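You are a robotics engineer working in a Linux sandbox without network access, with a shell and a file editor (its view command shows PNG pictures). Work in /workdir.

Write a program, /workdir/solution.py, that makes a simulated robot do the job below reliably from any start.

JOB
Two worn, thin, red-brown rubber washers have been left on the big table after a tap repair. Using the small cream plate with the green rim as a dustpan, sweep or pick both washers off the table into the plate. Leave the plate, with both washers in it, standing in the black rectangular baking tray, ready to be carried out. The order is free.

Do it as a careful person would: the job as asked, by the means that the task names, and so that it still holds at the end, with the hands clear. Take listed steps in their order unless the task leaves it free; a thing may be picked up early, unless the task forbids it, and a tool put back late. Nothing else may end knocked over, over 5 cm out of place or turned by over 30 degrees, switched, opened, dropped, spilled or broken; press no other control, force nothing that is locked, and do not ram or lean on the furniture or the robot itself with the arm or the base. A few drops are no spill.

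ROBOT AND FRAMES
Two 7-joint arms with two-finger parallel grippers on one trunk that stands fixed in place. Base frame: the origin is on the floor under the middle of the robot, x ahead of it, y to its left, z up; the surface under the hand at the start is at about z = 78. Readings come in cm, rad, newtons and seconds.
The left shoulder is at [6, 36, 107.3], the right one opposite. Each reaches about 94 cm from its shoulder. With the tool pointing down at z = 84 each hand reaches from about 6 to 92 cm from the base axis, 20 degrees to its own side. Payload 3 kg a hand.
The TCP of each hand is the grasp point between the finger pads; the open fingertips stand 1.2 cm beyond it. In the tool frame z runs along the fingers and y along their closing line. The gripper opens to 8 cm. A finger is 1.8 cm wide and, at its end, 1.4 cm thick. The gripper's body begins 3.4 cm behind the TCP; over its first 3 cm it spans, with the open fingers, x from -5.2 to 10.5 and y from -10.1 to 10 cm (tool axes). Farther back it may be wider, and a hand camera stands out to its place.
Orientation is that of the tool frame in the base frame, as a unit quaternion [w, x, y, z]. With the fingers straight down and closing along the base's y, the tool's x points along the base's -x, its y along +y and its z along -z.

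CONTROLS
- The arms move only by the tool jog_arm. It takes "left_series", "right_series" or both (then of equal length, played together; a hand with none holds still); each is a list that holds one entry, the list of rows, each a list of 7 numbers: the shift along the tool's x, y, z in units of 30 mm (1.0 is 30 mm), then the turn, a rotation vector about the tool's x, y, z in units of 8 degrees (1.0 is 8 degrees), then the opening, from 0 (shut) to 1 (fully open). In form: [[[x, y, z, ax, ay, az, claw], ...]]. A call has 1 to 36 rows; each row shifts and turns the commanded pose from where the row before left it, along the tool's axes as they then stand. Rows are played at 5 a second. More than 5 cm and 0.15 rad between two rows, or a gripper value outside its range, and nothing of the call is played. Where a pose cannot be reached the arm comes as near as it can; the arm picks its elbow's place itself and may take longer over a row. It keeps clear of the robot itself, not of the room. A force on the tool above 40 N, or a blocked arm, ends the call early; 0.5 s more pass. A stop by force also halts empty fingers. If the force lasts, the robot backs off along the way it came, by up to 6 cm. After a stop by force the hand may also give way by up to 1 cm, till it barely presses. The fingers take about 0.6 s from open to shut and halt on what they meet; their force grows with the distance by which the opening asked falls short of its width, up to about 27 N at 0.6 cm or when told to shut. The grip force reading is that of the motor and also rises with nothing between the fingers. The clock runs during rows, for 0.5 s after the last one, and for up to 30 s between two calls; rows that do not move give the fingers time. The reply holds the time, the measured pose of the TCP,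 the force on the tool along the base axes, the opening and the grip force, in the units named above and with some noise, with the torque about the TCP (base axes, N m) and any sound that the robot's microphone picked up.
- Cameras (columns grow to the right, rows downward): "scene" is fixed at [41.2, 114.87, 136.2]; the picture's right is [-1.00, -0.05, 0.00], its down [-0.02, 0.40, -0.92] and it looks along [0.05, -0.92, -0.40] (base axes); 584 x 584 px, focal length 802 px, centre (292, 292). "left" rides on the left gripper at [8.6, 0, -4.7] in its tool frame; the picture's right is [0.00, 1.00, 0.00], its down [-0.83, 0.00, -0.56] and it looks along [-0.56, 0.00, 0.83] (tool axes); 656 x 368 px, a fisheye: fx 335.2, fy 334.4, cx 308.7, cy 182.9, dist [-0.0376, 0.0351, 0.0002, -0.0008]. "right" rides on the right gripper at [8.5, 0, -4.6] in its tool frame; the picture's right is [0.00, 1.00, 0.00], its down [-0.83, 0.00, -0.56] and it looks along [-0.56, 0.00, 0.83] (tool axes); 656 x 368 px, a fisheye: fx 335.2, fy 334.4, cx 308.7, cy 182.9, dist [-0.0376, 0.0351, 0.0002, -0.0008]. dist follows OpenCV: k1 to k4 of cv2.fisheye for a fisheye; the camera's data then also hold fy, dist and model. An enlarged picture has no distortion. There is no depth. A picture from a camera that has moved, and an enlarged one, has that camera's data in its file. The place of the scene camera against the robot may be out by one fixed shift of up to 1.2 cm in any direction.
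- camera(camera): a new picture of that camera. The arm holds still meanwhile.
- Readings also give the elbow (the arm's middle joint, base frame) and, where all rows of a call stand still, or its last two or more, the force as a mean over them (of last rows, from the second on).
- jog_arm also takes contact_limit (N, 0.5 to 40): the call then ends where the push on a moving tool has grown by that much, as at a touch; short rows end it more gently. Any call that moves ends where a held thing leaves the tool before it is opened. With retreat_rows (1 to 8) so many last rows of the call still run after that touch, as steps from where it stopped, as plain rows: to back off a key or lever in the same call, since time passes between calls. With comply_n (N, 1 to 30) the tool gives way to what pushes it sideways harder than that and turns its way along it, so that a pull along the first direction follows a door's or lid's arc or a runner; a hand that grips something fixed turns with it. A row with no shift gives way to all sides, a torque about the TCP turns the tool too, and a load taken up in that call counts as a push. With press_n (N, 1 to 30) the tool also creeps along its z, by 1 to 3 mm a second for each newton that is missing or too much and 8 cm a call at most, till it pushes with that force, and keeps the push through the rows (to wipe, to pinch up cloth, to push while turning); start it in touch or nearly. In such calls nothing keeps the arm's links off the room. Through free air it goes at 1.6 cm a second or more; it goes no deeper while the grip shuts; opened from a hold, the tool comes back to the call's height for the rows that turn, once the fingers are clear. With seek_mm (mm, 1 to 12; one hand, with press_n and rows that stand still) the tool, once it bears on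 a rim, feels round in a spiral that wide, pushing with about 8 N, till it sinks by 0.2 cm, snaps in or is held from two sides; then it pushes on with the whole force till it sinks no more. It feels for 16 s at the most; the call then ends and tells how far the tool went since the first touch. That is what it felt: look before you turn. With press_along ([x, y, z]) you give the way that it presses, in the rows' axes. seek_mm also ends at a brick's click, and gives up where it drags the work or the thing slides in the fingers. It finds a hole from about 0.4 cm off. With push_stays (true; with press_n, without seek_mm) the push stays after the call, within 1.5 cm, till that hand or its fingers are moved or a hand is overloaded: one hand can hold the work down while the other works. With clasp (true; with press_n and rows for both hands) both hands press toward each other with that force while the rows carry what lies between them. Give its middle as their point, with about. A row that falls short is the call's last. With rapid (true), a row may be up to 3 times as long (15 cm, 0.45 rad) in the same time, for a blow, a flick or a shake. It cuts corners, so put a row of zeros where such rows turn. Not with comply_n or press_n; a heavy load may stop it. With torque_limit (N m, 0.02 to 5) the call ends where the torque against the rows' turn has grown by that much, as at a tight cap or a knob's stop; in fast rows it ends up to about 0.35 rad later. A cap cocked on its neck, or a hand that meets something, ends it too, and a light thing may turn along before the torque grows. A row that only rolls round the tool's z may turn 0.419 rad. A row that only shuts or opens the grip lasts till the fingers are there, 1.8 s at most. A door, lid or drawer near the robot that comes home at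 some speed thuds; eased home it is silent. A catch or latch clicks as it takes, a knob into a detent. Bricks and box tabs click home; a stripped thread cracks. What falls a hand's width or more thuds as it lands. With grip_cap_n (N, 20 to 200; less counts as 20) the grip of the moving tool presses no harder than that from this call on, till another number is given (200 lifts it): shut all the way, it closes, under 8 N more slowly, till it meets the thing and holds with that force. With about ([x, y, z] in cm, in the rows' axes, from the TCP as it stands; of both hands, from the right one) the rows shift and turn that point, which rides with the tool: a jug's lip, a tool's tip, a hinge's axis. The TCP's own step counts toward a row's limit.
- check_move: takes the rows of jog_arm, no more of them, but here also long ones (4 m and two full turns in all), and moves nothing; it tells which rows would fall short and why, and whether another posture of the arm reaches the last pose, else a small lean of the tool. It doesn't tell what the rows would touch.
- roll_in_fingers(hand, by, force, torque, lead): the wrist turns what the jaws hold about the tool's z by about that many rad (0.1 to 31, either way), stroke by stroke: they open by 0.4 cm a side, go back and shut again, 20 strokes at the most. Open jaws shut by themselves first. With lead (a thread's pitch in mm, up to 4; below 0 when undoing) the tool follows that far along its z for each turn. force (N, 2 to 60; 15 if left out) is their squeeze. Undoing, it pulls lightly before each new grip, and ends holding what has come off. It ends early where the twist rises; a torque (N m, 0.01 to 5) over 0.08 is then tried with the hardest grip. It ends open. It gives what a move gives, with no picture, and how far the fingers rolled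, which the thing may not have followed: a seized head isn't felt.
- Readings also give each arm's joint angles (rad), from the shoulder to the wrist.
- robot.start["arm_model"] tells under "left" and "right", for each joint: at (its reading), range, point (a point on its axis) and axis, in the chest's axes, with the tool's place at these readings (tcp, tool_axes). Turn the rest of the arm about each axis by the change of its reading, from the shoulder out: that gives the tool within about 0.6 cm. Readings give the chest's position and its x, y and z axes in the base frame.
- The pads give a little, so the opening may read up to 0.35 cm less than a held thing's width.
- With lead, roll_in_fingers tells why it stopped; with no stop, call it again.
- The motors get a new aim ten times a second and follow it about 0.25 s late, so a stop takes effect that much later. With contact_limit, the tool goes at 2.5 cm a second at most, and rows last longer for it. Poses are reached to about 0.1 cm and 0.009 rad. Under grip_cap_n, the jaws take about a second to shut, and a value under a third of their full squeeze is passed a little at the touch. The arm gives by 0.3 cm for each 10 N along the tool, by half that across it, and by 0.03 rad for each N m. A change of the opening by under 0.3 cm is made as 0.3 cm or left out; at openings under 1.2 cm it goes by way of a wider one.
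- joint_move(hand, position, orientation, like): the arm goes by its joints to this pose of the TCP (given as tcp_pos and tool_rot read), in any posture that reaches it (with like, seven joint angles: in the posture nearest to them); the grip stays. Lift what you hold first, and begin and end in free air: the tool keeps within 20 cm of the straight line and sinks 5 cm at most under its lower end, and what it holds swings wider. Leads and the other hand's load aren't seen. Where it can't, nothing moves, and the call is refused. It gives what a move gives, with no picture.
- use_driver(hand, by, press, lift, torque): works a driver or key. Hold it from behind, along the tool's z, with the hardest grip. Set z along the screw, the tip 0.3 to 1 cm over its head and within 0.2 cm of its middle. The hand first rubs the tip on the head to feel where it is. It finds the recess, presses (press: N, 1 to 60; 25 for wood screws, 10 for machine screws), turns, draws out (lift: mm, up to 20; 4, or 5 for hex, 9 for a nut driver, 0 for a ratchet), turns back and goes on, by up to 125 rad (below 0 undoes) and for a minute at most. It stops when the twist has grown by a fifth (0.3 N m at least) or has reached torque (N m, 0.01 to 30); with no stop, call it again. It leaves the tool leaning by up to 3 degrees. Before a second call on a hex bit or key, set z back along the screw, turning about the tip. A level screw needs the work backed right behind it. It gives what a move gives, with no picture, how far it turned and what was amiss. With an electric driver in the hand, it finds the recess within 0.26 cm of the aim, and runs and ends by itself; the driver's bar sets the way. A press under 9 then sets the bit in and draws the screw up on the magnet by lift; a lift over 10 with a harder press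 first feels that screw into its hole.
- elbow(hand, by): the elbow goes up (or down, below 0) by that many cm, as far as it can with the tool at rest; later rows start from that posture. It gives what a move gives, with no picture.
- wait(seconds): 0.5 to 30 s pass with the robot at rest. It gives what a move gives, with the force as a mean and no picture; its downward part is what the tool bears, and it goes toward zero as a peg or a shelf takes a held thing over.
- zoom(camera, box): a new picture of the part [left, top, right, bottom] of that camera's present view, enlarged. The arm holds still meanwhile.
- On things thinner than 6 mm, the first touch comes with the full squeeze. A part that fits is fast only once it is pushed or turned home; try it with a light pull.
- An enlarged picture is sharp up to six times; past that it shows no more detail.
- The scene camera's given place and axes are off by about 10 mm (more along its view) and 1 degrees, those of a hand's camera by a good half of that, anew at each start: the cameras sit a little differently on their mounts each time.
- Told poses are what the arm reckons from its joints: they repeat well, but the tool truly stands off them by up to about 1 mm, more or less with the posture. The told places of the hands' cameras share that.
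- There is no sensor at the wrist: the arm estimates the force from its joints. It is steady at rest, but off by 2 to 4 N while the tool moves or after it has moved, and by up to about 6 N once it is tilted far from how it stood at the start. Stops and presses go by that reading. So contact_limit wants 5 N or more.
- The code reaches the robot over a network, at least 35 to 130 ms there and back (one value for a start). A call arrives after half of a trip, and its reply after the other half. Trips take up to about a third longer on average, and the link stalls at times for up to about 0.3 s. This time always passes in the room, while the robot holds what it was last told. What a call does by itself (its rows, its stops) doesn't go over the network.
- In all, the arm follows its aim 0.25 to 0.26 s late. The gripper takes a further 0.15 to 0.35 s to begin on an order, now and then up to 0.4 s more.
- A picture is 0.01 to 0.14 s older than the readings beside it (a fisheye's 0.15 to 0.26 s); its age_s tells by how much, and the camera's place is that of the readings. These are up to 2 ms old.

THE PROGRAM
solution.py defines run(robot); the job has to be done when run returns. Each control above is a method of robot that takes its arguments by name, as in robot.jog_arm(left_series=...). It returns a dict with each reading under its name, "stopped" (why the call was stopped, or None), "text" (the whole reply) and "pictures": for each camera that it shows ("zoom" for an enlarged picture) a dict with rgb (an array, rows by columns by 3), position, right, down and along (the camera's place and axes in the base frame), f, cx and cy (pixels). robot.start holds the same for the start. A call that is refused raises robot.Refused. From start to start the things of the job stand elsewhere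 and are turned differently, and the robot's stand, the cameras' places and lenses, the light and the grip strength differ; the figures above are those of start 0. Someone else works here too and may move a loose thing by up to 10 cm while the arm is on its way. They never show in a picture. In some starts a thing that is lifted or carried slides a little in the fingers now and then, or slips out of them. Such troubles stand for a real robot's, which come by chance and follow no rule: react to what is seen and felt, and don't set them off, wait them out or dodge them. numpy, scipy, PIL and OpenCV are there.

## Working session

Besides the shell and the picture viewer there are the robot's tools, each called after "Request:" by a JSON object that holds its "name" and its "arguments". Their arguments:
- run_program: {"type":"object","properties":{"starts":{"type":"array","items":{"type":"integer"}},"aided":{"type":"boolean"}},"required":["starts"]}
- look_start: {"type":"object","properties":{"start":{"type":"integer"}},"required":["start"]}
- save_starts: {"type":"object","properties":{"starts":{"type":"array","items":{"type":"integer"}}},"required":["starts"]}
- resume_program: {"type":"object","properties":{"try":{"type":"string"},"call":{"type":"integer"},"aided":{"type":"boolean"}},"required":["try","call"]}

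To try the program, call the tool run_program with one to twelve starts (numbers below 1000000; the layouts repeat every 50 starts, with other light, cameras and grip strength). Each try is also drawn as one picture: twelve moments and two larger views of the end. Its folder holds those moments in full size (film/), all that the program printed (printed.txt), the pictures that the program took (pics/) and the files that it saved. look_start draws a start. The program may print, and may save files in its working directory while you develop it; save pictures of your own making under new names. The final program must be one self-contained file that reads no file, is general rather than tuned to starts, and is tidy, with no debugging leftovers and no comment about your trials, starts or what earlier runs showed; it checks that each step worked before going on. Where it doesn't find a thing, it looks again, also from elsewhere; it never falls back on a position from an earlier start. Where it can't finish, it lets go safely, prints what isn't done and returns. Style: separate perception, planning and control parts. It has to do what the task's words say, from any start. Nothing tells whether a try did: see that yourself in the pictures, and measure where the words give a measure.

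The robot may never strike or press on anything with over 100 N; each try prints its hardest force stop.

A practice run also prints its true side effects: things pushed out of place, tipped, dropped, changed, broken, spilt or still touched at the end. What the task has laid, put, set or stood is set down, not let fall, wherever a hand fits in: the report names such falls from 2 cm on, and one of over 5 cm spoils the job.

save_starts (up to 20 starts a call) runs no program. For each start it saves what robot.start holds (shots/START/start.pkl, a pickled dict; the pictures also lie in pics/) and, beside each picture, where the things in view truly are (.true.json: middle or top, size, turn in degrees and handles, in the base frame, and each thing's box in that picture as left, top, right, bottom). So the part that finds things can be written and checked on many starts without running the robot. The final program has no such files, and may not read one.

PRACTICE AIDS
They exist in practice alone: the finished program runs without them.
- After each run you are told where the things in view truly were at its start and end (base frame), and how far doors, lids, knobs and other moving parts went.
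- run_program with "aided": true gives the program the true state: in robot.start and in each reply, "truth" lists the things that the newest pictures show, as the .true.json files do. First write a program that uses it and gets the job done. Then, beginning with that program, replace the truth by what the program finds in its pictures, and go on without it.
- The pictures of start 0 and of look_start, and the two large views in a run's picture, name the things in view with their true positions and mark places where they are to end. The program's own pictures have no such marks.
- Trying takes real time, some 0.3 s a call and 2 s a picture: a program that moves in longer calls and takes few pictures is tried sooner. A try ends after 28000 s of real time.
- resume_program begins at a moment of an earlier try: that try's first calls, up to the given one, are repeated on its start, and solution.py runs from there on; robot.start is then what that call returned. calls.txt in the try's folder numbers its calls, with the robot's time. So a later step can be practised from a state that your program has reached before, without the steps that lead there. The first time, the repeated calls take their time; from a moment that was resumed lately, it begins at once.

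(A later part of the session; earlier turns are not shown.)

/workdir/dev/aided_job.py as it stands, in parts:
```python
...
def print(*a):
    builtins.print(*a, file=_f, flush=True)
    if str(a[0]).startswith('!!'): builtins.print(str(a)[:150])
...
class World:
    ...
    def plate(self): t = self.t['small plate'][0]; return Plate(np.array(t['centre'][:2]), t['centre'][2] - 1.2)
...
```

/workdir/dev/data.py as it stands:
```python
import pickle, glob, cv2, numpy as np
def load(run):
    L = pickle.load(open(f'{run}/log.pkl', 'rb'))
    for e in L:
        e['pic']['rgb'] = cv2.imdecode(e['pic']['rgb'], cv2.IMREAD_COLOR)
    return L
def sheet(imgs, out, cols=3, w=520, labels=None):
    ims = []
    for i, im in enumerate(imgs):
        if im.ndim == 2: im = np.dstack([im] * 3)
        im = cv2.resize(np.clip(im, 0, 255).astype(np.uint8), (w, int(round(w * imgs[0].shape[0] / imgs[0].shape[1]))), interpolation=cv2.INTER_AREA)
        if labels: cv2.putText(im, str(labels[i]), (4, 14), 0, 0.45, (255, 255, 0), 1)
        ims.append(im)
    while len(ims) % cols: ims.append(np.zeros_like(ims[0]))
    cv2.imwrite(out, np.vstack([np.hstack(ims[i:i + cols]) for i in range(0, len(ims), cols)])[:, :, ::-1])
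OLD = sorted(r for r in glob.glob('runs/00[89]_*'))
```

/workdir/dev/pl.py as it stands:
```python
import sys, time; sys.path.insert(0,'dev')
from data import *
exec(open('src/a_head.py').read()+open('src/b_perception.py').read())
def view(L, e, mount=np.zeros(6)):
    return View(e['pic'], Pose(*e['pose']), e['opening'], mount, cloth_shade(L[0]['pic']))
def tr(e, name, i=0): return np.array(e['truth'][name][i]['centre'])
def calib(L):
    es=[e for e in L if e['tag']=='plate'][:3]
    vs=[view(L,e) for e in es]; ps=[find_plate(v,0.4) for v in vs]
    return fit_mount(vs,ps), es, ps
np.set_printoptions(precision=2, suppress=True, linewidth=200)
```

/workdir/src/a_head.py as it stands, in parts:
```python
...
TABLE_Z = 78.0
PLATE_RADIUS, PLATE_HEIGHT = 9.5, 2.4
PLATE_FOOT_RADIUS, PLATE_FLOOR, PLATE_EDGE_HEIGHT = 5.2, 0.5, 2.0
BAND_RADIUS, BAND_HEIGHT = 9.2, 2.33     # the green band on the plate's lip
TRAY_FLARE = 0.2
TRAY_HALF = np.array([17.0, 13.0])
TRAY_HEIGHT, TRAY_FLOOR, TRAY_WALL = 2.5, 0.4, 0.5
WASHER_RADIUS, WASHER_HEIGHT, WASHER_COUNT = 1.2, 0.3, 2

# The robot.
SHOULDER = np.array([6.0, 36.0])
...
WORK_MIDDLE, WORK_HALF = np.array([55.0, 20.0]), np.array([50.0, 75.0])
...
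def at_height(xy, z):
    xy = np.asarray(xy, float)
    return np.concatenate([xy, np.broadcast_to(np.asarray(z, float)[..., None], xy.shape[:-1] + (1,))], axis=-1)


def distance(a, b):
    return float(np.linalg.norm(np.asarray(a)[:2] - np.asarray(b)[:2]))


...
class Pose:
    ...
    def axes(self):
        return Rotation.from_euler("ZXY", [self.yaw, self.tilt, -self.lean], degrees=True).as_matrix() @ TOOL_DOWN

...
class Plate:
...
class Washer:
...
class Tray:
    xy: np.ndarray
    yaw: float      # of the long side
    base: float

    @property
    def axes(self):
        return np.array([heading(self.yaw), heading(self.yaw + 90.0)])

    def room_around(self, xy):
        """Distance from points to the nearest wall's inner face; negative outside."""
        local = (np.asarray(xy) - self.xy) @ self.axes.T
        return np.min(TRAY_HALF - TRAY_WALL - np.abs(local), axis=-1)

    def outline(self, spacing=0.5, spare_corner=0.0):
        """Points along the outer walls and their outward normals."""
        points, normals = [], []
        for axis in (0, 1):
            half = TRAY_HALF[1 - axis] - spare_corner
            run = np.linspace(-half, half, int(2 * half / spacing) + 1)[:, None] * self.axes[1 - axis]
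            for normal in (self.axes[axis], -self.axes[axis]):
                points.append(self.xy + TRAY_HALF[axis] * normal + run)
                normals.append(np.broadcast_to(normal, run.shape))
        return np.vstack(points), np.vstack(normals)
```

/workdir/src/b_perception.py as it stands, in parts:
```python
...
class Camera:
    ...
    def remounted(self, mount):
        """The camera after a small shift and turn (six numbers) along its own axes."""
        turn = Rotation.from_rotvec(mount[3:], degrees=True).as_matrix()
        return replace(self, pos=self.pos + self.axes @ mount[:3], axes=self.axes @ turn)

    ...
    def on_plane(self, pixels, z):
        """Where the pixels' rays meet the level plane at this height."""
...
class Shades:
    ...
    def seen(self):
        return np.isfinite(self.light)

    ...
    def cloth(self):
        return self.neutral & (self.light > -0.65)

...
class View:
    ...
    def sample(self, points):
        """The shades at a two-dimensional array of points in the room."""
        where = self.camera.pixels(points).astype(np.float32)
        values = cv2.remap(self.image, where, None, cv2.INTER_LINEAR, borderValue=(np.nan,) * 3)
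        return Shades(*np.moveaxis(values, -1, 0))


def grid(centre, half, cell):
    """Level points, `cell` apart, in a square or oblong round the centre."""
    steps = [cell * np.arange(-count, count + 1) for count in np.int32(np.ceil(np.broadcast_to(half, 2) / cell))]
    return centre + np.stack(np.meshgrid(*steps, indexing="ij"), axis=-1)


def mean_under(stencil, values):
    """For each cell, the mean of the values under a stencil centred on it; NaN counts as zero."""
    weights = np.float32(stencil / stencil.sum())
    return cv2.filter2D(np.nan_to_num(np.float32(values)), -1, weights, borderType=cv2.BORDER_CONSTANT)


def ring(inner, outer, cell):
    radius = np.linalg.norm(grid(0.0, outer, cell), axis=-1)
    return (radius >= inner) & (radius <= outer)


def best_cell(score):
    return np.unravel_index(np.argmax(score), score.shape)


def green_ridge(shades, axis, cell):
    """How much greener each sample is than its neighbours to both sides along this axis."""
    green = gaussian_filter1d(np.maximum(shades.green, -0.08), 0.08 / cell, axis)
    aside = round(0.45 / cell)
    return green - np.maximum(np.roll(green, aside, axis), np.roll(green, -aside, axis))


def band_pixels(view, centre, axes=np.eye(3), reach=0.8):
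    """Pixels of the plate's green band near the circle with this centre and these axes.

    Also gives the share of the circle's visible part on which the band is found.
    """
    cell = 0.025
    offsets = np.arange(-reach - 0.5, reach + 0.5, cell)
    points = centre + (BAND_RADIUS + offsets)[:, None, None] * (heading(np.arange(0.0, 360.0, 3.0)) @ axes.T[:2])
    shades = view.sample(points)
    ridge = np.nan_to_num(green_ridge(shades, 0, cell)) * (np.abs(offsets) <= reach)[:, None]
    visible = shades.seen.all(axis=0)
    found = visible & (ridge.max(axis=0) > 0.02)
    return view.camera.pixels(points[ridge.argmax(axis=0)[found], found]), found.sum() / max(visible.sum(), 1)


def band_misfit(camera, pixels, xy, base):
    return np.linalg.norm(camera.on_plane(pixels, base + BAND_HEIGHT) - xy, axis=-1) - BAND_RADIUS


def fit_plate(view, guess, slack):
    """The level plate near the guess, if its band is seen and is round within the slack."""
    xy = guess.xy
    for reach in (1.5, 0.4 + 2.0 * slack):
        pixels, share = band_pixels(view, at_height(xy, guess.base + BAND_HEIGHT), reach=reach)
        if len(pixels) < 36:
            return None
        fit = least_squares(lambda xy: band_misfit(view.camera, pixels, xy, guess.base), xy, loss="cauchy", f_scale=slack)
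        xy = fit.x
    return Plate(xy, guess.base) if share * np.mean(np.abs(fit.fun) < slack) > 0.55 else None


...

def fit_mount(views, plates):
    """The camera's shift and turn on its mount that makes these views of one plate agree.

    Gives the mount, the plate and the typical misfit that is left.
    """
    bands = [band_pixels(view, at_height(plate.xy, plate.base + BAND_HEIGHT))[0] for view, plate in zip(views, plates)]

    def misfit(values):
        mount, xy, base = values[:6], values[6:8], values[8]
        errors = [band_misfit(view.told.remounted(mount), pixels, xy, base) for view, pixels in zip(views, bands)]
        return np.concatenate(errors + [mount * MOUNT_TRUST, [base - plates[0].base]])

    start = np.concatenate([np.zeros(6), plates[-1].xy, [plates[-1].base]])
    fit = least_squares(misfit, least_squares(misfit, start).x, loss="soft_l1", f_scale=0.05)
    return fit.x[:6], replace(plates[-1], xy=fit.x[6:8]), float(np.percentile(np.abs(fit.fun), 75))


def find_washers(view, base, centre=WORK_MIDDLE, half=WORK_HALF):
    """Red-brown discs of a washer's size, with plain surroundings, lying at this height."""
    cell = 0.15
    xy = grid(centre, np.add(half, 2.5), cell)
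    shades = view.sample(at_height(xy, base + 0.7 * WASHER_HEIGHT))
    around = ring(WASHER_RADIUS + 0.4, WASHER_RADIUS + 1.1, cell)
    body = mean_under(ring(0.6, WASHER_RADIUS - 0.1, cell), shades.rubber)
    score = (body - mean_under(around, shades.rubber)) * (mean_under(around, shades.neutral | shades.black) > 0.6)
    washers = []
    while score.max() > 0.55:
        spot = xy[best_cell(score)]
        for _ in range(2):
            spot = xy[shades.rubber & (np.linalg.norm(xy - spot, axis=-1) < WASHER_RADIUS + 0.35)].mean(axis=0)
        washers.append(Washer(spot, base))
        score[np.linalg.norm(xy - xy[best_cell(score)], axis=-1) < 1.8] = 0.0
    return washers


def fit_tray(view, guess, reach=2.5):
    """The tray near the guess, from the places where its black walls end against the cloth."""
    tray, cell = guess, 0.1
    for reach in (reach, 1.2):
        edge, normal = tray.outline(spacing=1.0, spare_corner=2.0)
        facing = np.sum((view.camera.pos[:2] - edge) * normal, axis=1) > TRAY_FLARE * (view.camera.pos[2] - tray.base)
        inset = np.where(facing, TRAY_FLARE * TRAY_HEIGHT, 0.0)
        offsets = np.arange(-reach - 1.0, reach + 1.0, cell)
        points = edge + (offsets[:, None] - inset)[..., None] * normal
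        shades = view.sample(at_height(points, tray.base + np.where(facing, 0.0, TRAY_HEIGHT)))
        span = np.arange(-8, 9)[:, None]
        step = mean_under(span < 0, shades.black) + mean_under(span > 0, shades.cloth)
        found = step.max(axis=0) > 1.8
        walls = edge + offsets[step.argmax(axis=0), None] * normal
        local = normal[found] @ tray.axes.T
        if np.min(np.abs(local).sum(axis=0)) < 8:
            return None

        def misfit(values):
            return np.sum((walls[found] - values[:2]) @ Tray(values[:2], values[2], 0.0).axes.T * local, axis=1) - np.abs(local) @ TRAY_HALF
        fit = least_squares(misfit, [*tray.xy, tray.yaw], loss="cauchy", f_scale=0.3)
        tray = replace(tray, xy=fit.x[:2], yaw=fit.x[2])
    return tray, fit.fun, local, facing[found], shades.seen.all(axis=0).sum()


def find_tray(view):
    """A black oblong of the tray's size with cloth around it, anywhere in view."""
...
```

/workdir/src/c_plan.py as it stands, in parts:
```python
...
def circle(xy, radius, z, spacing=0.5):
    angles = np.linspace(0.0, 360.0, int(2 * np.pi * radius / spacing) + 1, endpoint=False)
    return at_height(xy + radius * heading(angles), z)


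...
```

View /workdir/dev/t.png

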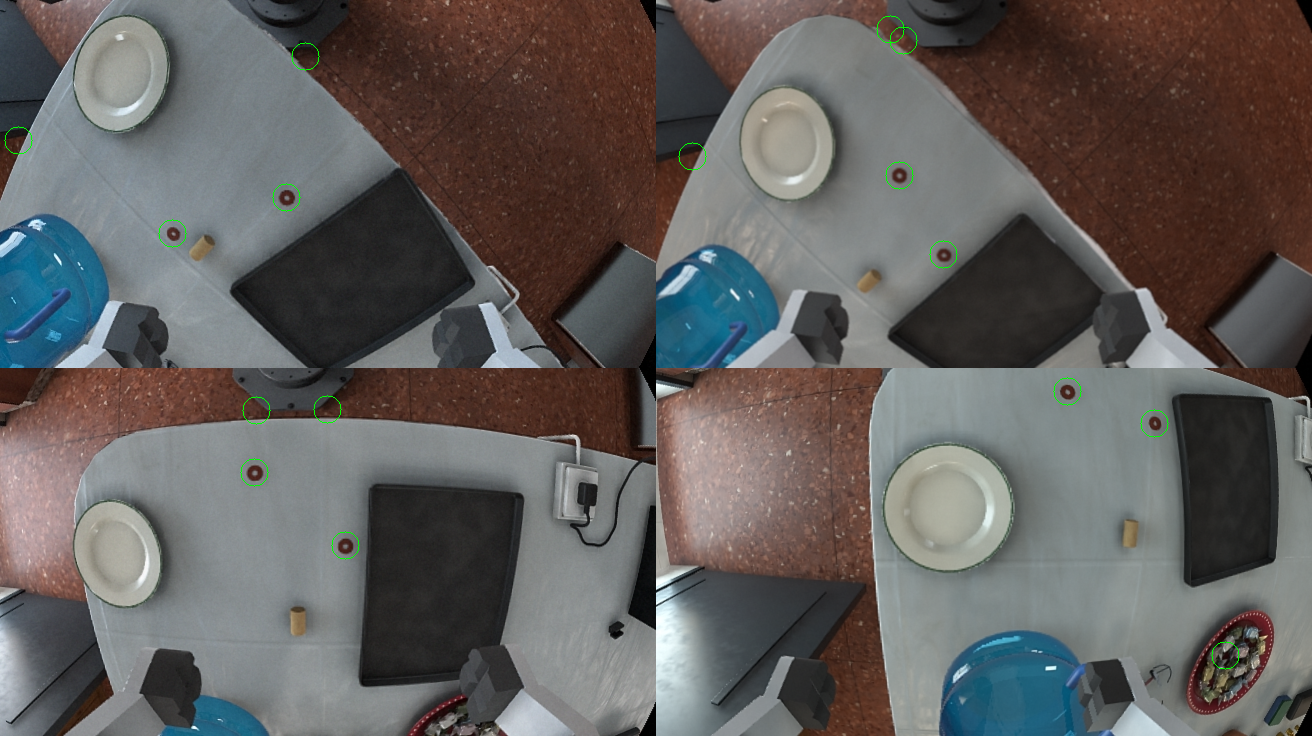

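```bash
cd /workdir && python3 - <<'EOF'
s=open('src/b_perception.py').read()
a=s.index("def fit_plate"); b=s.index("def fit_mount")
s=s[:a]+'''def fit_plate(view, guess):
    """The level plate near the guess, if its band is seen and is round."""
    values = np.append(guess.xy, guess.base)
    for reach in (1.6, 0.6):
        pixels, share = band_pixels(view, at_height(values[:2], values[2] + BAND_HEIGHT), reach=reach)
        if len(pixels) < 40:
            return None
        fit = least_squares(lambda v: band_misfit(view.camera, pixels, v[:2], v[2]), values, loss="cauchy", f_scale=0.15)
        values = fit.x
    is_round = share * np.mean(np.abs(fit.fun) < 0.15) > 0.6
    return Plate(values[:2], values[2]) if is_round and abs(values[2] - guess.base) < 3.5 else None


def find_plate(view):
    """A level plate anywhere in view."""
    cell = 0.2
    xy = grid(WORK_MIDDLE, WORK_HALF, cell)
    shades = view.sample(at_height(xy, TABLE_Z + BAND_HEIGHT))
    ridge = np.clip(np.fmax(green_ridge(shades, 0, cell), green_ridge(shades, 1, cell)), 0.0, 0.06)
    score = mean_under(ring(BAND_RADIUS - 0.5, BAND_RADIUS + 0.5, cell), ridge) * mean_under(ring(0.0, 8.5, cell), shades.cloth)
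    return fit_plate(view, Plate(xy[best_cell(score)], TABLE_Z))


'''+s[b:]
s=s.replace("[base - plates[0].base]])","[base - TABLE_Z]])").replace("[plates[-1].base]])","[TABLE_Z]])").replace("replace(plates[-1], xy=fit.x[6:8])","Plate(fit.x[6:8], fit.x[8])")
a=s.index("def find_washers"); b=s.index("def fit_tray")
s=s[:a]+'''def find_washers(view, base, centre=WORK_MIDDLE, half=WORK_HALF):
    """Red-brown discs of a washer's size that lie at this height on plain ground."""
    cell = 0.12
    xy = grid(centre, np.add(half, 2.5), cell)
    shades = view.sample(at_height(xy, base + 0.7 * WASHER_HEIGHT))
    rubber = shades.rubber
    around = ring(WASHER_RADIUS + 0.45, WASHER_RADIUS + 1.0, cell)
    plain = np.maximum(mean_under(around, shades.cloth) + 0.6 * mean_under(around, shades.black), mean_under(around, shades.black))
    score = mean_under(ring(0.6, WASHER_RADIUS - 0.15, cell), rubber) * plain
    washers = []
    while score.max() > 0.6:
        spot = peak = xy[best_cell(score)]
        for _ in range(2):
            spot = xy[rubber & (np.linalg.norm(xy - spot, axis=-1) < WASHER_RADIUS + 0.35)].mean(axis=0)
        washers.append(Washer(spot, base)); washers[-1].__dict__['score'] = score.max()
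        score[np.linalg.norm(xy - peak, axis=-1) < 1.8] = 0.0
    return washers


'''+s[b:]
open('src/b_perception.py','w').write(s)
EOF
sed -i 's/find_plate(v,0.4)/find_plate(v)/' dev/pl.py
cat > dev/joint.py <<'EOF'
exec(open('dev/pl.py').read())
runs=[]
for r in OLD:
    L=load(r); (m,p,res),es,ps=calib(L)
    obs=[]
    for e in L:
        v=view(L,e,m); t=e['truth']['small plate'][0]
        if e['tag'] in('plate','pre','placed','laid','above','survey0') and t['tilt']==0:
            c=tr(e,'small plate'); q=fit_plate(v,Plate(c[:2],c[2]-1.2))
            if q is not None and distance(q.xy,c)<1:
                obs.append(('p',v.told,band_pixels(v,at_height(q.xy,q.base+BAND_HEIGHT),reach=0.5)[0][::3],c[:2],c[2]-1.2))
        if e['tag'] in('washer_hi','washer_lo'):
            for w in find_washers(v,78.0,e['pose'][0][:2],5):
                t=min(e['truth']['tap washer'],key=lambda t:distance(t['centre'],w.xy))
                if distance(t['centre'],w.xy)<1.0: obs.append(('w',v.told,v.camera.pixels(at_height(w.xy,78.21))[None],np.array(t['centre'][:2]),78.0))
    runs.append((r,m,obs))
def f(x):
    out=[]
    for i,(r,m,obs) in enumerate(runs):
        mm=x[3+6*i:9+6*i]
        for k,c,px,xy,b in obs:
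            c=c.remounted(mm)
            if k=='p': out.append(np.linalg.norm(c.on_plane(px,b+x[1])-xy,axis=1)-x[0])
            else: out.append(3*(c.on_plane(px,b+x[2])[0]-xy))
    return np.concatenate(out)
x0=np.concatenate([[9.2,2.33,0.21]]+[m for r,m,o in runs])
fit=least_squares(f,x0,loss='soft_l1',f_scale=0.08)
print(np.round(fit.x[:3],3), np.std(fit.fun))
for i,(r,m,o) in enumerate(runs): print(r[5:], fit.x[3+6*i:9+6*i], 'self', m, len(o))
EOF
python3 dev/joint.py
```

```text
[9.31 2.2  0.36] 0.06837738983818951
008_start24 [ 0.03  0.31 -0.93  0.48 -0.21  0.14] self [-0.09  0.42 -0.74  0.59  0.09 -0.13] 14
008_start5 [ 0.24  0.4   0.45 -1.53 -0.39 -0.13] self [-0.09  0.67  0.58 -1.08  0.14 -0.37] 13
009_start0 [ 0.46  0.02  1.04  0.63 -0.56  0.5 ] self [ 0.56  0.15  1.17  0.83 -0.79  1.13] 12
009_start1 [-0.02 -0.04  0.18  0.28 -0.55  0.07] self [-0.19  0.27  0.3   0.77 -0.25 -0.1 ] 7
009_start10 [-0.53  0.52  0.73 -0.34 -0.84  0.03] self [-0.67  0.6   0.84 -0.19 -0.49 -0.03] 11
009_start2 [ 0.15  0.11 -0.09  0.79  0.23 -0.24] self [ 0.17  0.13  0.09  0.66  0.19 -0.1 ] 7
009_start21 [ 0.34  0.04  0.08 -0.07  0.12 -0.29] self [ 0.09  0.08  0.18  0.05  0.68 -0.29] 12
009_start23 [-0.14  0.53 -0.31  0.26  0.15 -0.08] self [-0.17  0.68 -0.13  0.38  0.2   0.12] 12
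009_start3 [ 0.43 -0.11 -0.81  0.17  0.26  0.4 ] self [ 0.69  0.04 -0.66  0.32 -0.19  1.27] 13
009_start8 [-0.47  0.32 -0.25 -0.44  0.1   0.39] self [-0.5   0.5  -0.07 -0.21  0.29  0.24] 13
```

```bash
cd /workdir && sed -i 's/BAND_RADIUS, BAND_HEIGHT = 9.2, 2.33 /BAND_RADIUS, BAND_HEIGHT = 9.3, 2.2  /' src/a_head.py && sed -i 's/base + 0.7 \* WASHER_HEIGHT/base + WASHER_HEIGHT/' src/b_perception.py && cat > dev/ev.py <<'EOF'
exec(open('dev/pl.py').read())
for extra in (0,1):
  for r in OLD:
    L=load(r)
    es=[e for e in L if e['tag']=='plate'][:3]
    vs=[view(L,e) for e in es]; ps=[find_plate(v) for v in vs]
    m,p,res=fit_mount(vs,ps)
    if extra:
        e=[e for e in L if e['tag']=='pre'][0]; v=view(L,e,m); q=fit_plate(v,p)
        if q is not None and distance(q.xy,p.xy)<1: m,p,res=fit_mount(vs+[v],ps+[q])
    o=[]
    for e in L:
        v=view(L,e,m)
        if e['tag'] in('survey0','pre','placed','laid','above'):
            c=tr(e,'small plate'); q=fit_plate(v,Plate(c[:2]+0.5,c[2]-1.2))
            o.append(e['tag'][:4]+('None' if q is None else f"{distance(q.xy,c):.2f}/{q.base-c[2]+1.2:.1f}"))
        if e['tag'] in('washer_hi','washer_lo'):
            W=find_washers(v,78.0,e['pose'][0][:2],5)
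            o.append(e['tag'][-2:]+str([float(np.round(min(distance(w.xy,t['centre']) for t in e['truth']['tap washer']),2)) for w in W]))
    print(r[5:], 'err %.2f res %.3f'%(distance(p.xy,tr(es[0],'small plate')),res),' '.join(o))
EOF
python3 dev/ev.py
```

```text
008_start24 err 0.05 res 0.027 surv0.10/0.2 pre0.11/0.0 plac0.14/0.1 hi[0.02] lo[0.07] abov0.08/0.0 laid0.02/0.1 hi[0.02] lo[0.1] abov0.07/0.0 laid0.05/0.1
008_start5 err 0.13 res 0.024 surv0.13/0.1 pre0.23/0.1 pre0.21/0.0 plac0.19/0.1 hi[0.19] lo[0.3] abov0.18/0.1 laid0.11/0.0 hi[0.14] lo[0.25] abovNone laidNone
009_start0 err 0.04 res 0.028 surv0.48/0.3 pre0.10/0.1 placNone hi[0.07] lo[0.08] abovNone laid0.08/-0.0 hi[0.16] lo[0.16] abov0.05/0.1 laid0.09/-0.0
009_start1 err 0.06 res 0.026 surv0.40/0.4 pre0.17/0.1 plac0.16/0.1 hi[] lo[] abov0.93/0.3 laidNone hi[] lo[] abovNone laidNone
009_start10 err 0.10 res 0.033 surv0.32/0.0 pre0.21/0.1 plac2.59/1.1 hi[0.07] lo[0.06] abov0.05/0.1 laid0.08/0.0 hi[0.07] lo[0.06] abovNone laidNone
009_start2 err 0.06 res 0.035 surv0.19/0.3 pre0.10/0.1 plac0.03/0.0 hi[] lo[0.03] abovNone laidNone hi[] lo[] abovNone laidNone
009_start21 err 0.14 res 0.025 surv0.25/0.1 pre0.06/-0.1 plac0.27/0.1 hi[0.15] lo[0.12] abov0.13/0.1 laid0.19/0.1 hi[0.16] lo[0.15] abovNone laid0.20/0.1
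009_start23 err 0.04 res 0.029 surv0.04/0.1 pre0.14/-0.0 placNone hi[0.07] lo[0.16] abov0.08/0.1 laid0.07/-0.0 hi[0.07] lo[0.18] abov0.06/0.1 laid0.06/0.0
009_start3 err 0.11 res 0.027 surv0.63/0.6 pre0.20/0.1 placNone hi[0.14] lo[0.19] abov0.12/-0.0 laid0.04/0.0 hi[0.1] lo[0.07] abov0.18/0.1 laid0.05/0.0
009_start8 err 0.04 res 0.024 surv0.24/0.1 pre0.09/0.1 placNone hi[0.1] lo[0.23] abov0.11/0.1 laid0.06/-0.0 hi[0.02] lo[0.08] abov0.01/0.1 laid0.08/-0.0
008_start24 err 0.05 res 0.029 surv0.07/0.1 pre0.03/0.0 plac0.10/0.1 hi[0.09] lo[0.1] abov0.03/0.0 laid0.04/0.1 hi[0.08] lo[0.13] abov0.03/0.0 laid0.04/0.1
008_start5 err 0.13 res 0.024 surv0.13/0.1 pre0.23/0.1 pre0.21/0.0 plac0.19/0.1 hi[0.19] lo[0.3] abov0.18/0.1 laid0.11/0.0 hi[0.14] lo[0.25] abovNone laidNone
009_start0 err 0.04 res 0.034 surv0.18/0.2 pre0.01/0.1 placNone hi[0.03] lo[0.07] abov0.10/0.1 laid0.09/0.0 hi[0.08] lo[0.13] abov0.08/0.1 laid0.10/0.0
009_start1 err 0.06 res 0.033 surv0.37/0.5 pre0.12/0.1 plac0.11/0.1 hi[] lo[] abov0.73/0.2 laidNone hi[] lo[] abovNone laidNone
009_start10 err 0.09 res 0.037 surv0.26/0.5 pre0.12/0.2 plac3.30/2.0 hi[0.05] lo[0.23] abov0.08/0.3 laid0.05/0.2 hi[0.06] lo[0.25] abovNone laidNone
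009_start2 err 0.06 res 0.038 surv0.16/0.4 pre0.09/0.0 plac0.02/0.0 hi[] lo[0.09] abovNone laidNone hi[] lo[] abovNone laidNone
009_start21 err 0.12 res 0.036 surv0.21/0.0 pre0.05/-0.1 plac0.24/0.0 hi[0.17] lo[0.1] abov0.18/-0.1 laid0.18/-0.1 hi[0.14] lo[0.12] abovNone laid0.19/-0.1
009_start23 err 0.05 res 0.032 surv0.01/-0.0 pre0.13/-0.1 placNone hi[0.0] lo[0.05] abov0.07/-0.0 laid0.07/-0.1 hi[0.04] lo[0.07] abov0.09/-0.0 laid0.05/-0.1
009_start3 err 0.12 res 0.035 surv0.35/0.4 pre0.05/0.1 placNone hi[0.03] lo[0.12] abov0.07/0.0 laid0.06/0.1 hi[0.09] lo[0.02] abov0.04/0.1 laid0.06/0.1
009_start8 err 0.05 res 0.032 surv0.36/0.3 pre0.05/0.1 placNone hi[0.13] lo[0.27] abov0.15/0.1 laid0.06/0.1 hi[0.05] lo[0.12] abov0.01/0.1 laid0.07/0.0
```

```bash
cd /workdir && python3 - <<'EOF'
s=open('src/b_perception.py').read()
s=s.replace("""    visible = shades.seen.all(axis=0)
    found = visible & (ridge.max(axis=0) > 0.02)
""","""    visible = shades.seen[np.abs(offsets) < 0.8].all(axis=0)
    found = visible & (ridge.max(axis=0) > 0.02)
""").replace("len(pixels) < 40","len(pixels) < 32")
open('src/b_perception.py','w').write(s)
EOF
cat > dev/evt.py <<'EOF'
exec(open('dev/pl.py').read())
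R=[]
for r in OLD:
    L=load(r); (m,p,res),es,ps=calib(L)
    o=[]
    for e in L:
        if e['tag'] in('survey0','survey1','tray','placed','laid','over','before'):
            v=view(L,e,m); t=e['truth']['baking tray'][0]
            g,sc=find_tray(v)
            f=fit_tray(v,g) if g else None
            if f is None: o.append(f"{e['tag'][:7]}:None({sc:.2f},{distance(g.xy,t['centre']) if g else -1:.0f})"); continue
            T,fun,local,facing,n=f
            o.append(f"{e['tag'][:7]}:{distance(T.xy,t['centre']):.1f}/{(T.yaw-t['yaw']+90)%180-90:.0f}({sc:.2f},{np.sum(np.abs(fun)<0.5)}/{n})")
            if e['tag'] in ('tray','placed','survey0') and distance(T.xy,t['centre'])<2:
                T,fun,local,facing,n=fit_tray(v,Tray(np.array(t['centre'][:2]),t['yaw'],78.0))
                d=(T.xy-t['centre'][:2])@T.axes.T
                for a,l,fc in zip(fun,local,facing): R.append((a+l@d,fc,abs(l[0])>0.5))
    print(r[5:],' '.join(o))
R=np.array(R,float)
for fc in (0,1):
    for ax in (0,1):
        k=(R[:,1]==fc)&(R[:,2]==ax); print(fc,ax,k.sum(),np.percentile(R[k,0],[10,50,90]) if k.sum() else '')
EOF
python3 dev/evt.py
```

```text
008_start24 survey0:0.8/0(0.70,74/107) survey1:0.5/0(0.64,86/86) tray:0.3/0(0.85,96/108) over:None(0.16,5) placed:0.2/0(0.57,84/89) before:0.6/-0(0.21,54/50) laid:0.1/0(0.43,68/70) before:0.0/1(0.17,43/37) laid:0.1/-0(0.43,68/70)
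008_start5 survey0:0.7/1(0.44,74/70) survey1:None(0.12,53) tray:0.6/1(0.73,96/104) over:None(0.11,10) placed:0.3/1(0.60,87/86) before:0.8/1(0.15,36/36) laid:0.2/1(0.45,72/69) before:None(0.08,12) laid:None(0.07,14)
009_start0 survey0:0.5/-1(0.47,74/77) survey1:0.7/-1(0.31,47/46) tray:0.1/-1(0.87,103/104) over:None(0.20,4) placed:0.1/-1(0.79,97/95) before:None(0.04,51) laid:None(0.19,58) before:None(0.05,57) laid:None(0.26,59)
009_start1 survey0:None(0.39,5) survey1:None(0.17,9) tray:0.5/0(0.86,102/105) over:None(0.17,7) placed:None(0.19,6) before:None(0.19,31) laid:None(0.10,11) before:None(0.12,11) laid:None(0.07,13)
009_start10 survey0:0.1/-0(0.62,84/83) survey1:0.2/-0(0.55,80/83) tray:0.3/-0(0.95,104/102) over:None(0.18,31) placed:0.2/-0(0.75,85/85) before:None(0.02,60) laid:None(0.16,66) before:None(0.02,61) laid:None(0.01,67)
009_start2 survey0:None(0.31,8) survey1:None(0.19,12) tray:0.0/0(0.88,103/106) over:30.9/-44(0.21,13/105) placed:None(0.18,5) before:None(0.15,9) laid:None(0.15,12) before:None(0.16,12) laid:None(0.13,12)
009_start21 survey0:0.9/1(0.76,108/106) survey1:0.4/1(0.89,103/94) tray:0.3/1(0.92,108/104) over:None(0.25,50) placed:0.3/1(0.80,99/95) before:None(0.14,3) laid:0.2/1(0.46,69/65) before:None(0.14,3) laid:0.2/1(0.46,70/66)
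009_start23 survey0:5.3/90(0.51,49/103) survey1:0.1/-0(0.65,83/91) tray:0.2/-0(0.78,95/107) over:None(0.25,46) placed:0.1/-0(0.77,89/98) before:None(0.04,64) laid:None(0.14,79) before:None(0.08,61) laid:None(0.15,79)
009_start3 survey0:5.9/90(0.37,39/71) survey1:None(0.19,55) tray:0.3/-1(0.87,95/108) over:0.2/0(0.19,42/42) placed:0.2/-1(0.77,75/105) before:None(0.07,53) laid:None(0.28,21) before:None(0.08,60) laid:None(0.29,21)
009_start8 survey0:0.2/0(0.49,75/69) survey1:None(0.13,51) tray:0.2/0(0.87,104/103) over:None(0.16,3) placed:0.2/0(0.82,97/96) before:None(0.04,60) laid:None(0.19,64) before:None(0.03,59) laid:None(0.20,65)
0 0 1187 [-0.23 -0.03  0.56]
0 1 909 [-0.27 -0.01  0.34]
1 0 148 [-0.56  0.32  0.9 ]
1 1 46 [-0.47 -0.17  0.12]
```

```bash
cd /workdir && python3 - <<'EOF'
s=open('src/b_perception.py').read()
a=s.index("def fit_tray")
s=s[:a]+'''def fit_tray(view, guess):
    """The tray near the guess, from the places where its black walls end against the cloth.

    Also gives the share of its outline that is seen to fit.
    """
    tray, cell = guess, 0.1
    for reach in (3.5, 2.2):
        edge, normal = tray.outline(spacing=1.0, spare_corner=2.0)
        # A wall that faces the camera ends at its foot, the others at their top.
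        facing = np.sum((view.camera.pos[:2] - edge) * normal, axis=1) > TRAY_FLARE * (view.camera.pos[2] - TABLE_Z)
        offsets = np.arange(-reach, reach, cell)
        points = edge + (offsets[:, None] - facing * TRAY_FLARE * TRAY_HEIGHT)[..., None] * normal
        shades = view.sample(at_height(points, TABLE_Z + ~facing * TRAY_HEIGHT))
        span = np.arange(-8, 9)[:, None]
        step = mean_under(span < 0, shades.black) + mean_under(span > 0, shades.cloth)
        found = step.max(axis=0) > 1.8
        walls, sides = (edge + offsets[step.argmax(axis=0), None] * normal)[found], normal[found] @ tray.axes.T
        if np.abs(sides).sum(axis=0).min() < 8:
            return guess, 0.0

        def misfit(values):
            local = (walls - values[:2]) @ Tray(values[:2], values[2]).axes.T
            return np.sum(local * sides, axis=1) - np.abs(sides) @ TRAY_HALF
        fit = least_squares(misfit, [*tray.xy, tray.yaw], loss="cauchy", f_scale=0.3)
        tray = Tray(fit.x[:2], fit.x[2])
    return tray, np.sum(np.abs(fit.fun) < 0.7) / len(edge)


def guess_tray(view):
    """The likeliest place of a black oblong of the tray's size with cloth around it, if there is one."""
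    cell = 1.0
    xy = grid(WORK_MIDDLE, WORK_HALF, cell)
    shades = view.sample(at_height(xy, TABLE_Z + TRAY_HEIGHT / 2))
    offsets = grid(0.0, np.linalg.norm(TRAY_HALF) + 4.0, cell)
    best, guess = 0.25, None
    for yaw in range(0, 180, 6):
        room = Tray(np.zeros(2), yaw).room_around(offsets)
        inside, around = (room > 0.0) & (room < 3.0), (room < -1.0) & (room > -3.5)
        score = mean_under(inside, shades.black) * mean_under(around, shades.cloth)
        if score.max() > best:
            best, guess = score.max(), Tray(xy[best_cell(score)], yaw)
    return guess


def find_clutter(view, tray=None, plate=None):
    """Points on the other things on the cloth. Small or black ones count as low, the rest as tall."""
    cell = 0.4
    xy = grid(WORK_MIDDLE, WORK_HALF, cell)
    shades = view.sample(at_height(xy, TABLE_Z + LOW_HEIGHT / 2))

    def outlines(mask, narrowest):
        mask = cv2.morphologyEx(np.uint8(mask), cv2.MORPH_OPEN, np.uint8(ring(0.0, narrowest / 2, cell)))
        return cv2.findContours(mask, cv2.RETR_EXTERNAL, cv2.CHAIN_APPROX_NONE)[0]

    table = np.zeros(xy.shape[:2], np.uint8)
    for outline in sorted(outlines(shades.cloth, 4.0), key=cv2.contourArea)[-1:]:
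        cv2.fillConvexPoly(table, cv2.convexHull(outline), 1)
    other = (table > 0) & shades.seen & ~shades.cloth & ~shades.rubber
    if tray:
        other &= tray.room_around(xy) < -2.5
    if plate:
        other &= np.linalg.norm(xy - plate.xy, axis=-1) > PLATE_RADIUS + 2.5

    def columns(mask, narrowest, spacing, heights):
        rims = [xy[tuple(outline[::spacing, 0, ::-1].T)] for outline in outlines(mask, narrowest)]
        return np.vstack([np.empty((0, 3))] + [at_height(rim, TABLE_Z + z) for rim in rims for z in heights])
    return (columns(other, 1.2, 2, (LOW_HEIGHT / 2, LOW_HEIGHT)),
            columns(other & ~shades.neutral & ~shades.black, 6.0, 5, np.arange(4.0, TALL_HEIGHT, 5.0)))
'''
open('src/b_perception.py','w').write(s)
s=open('src/a_head.py').read()
s=s.replace("    yaw: float      # of the long side\n    base: float\n","    yaw: float      # of the long side\n")
s=s.replace("# The robot.","LOW_HEIGHT, TALL_HEIGHT = 2.7, 55.0\n\n# The robot.")
open('src/a_head.py','w').write(s)
EOF
python3 - <<'EOF'
exec(open('dev/pl.py').read())
ims=[]
for r in OLD:
    L=load(r); (m,p,res),es,ps=calib(L)
    v=view(L,L[2],m); T,sh=fit_tray(v,guess_tray(v)); print(r,round(sh,2),[ (guess_tray(view(L,e)) is not None) for e in L[:2]], [len(find_washers(view(L,e),78.0)) for e in L[:6]],[round(w.score,2) for w in find_washers(view(L,L[0]),78.0)])
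    for e in (L[0],L[4]):
        v=view(L,e,m); t=time.time(); low,tall=find_clutter(v,T,p); im=e['pic']['rgb'].copy()
        for P,c in ((low[np.isclose(low[:,2],79.35)],(255,255,0)),(tall[np.isclose(tall[:,2],82)]-[0,0,2.65],(255,0,255))):
            for q in v.camera.pixels(P): cv2.circle(im,tuple(np.int32(q)),2,c,-1)
        ims.append(im)
sheet(ims,'dev/t.png',4,430)
EOF
```

```text
runs/008_start24 0.89 [True, True] [3, 3, 1, 2, 2, 0] [np.float32(1.0), np.float32(1.0), np.float32(0.66)]
runs/008_start5 0.89 [True, False] [2, 2, 0, 2, 2, 0] [np.float32(1.0), np.float32(0.99)]
runs/009_start0 0.95 [True, True] [2, 2, 3, 1, 1, 0] [np.float32(1.0), np.float32(1.0)]
runs/009_start1 0.97 [True, False] [2, 1, 2, 2, 0, 0] [np.float32(1.0), np.float32(0.97)]
runs/009_start10 0.96 [True, True] [2, 2, 2, 1, 0, 1] [np.float32(1.0), np.float32(1.0)]
runs/009_start2 0.97 [True, False] [2, 1, 1, 2, 0, 1] [np.float32(0.99), np.float32(0.96)]
runs/009_start21 1.0 [True, True] [3, 3, 1, 1, 0, 1] [np.float32(1.0), np.float32(1.0), np.float32(0.66)]
runs/009_start23 0.89 [True, True] [2, 2, 2, 2, 0, 0] [np.float32(1.0), np.float32(1.0)]
runs/009_start3 0.99 [True, False] [2, 2, 2, 2, 0, 0] [np.float32(0.98), np.float32(0.97)]
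runs/009_start8 0.96 [True, False] [2, 2, 2, 2, 1, 0] [np.float32(1.0), np.float32(1.0)]
```

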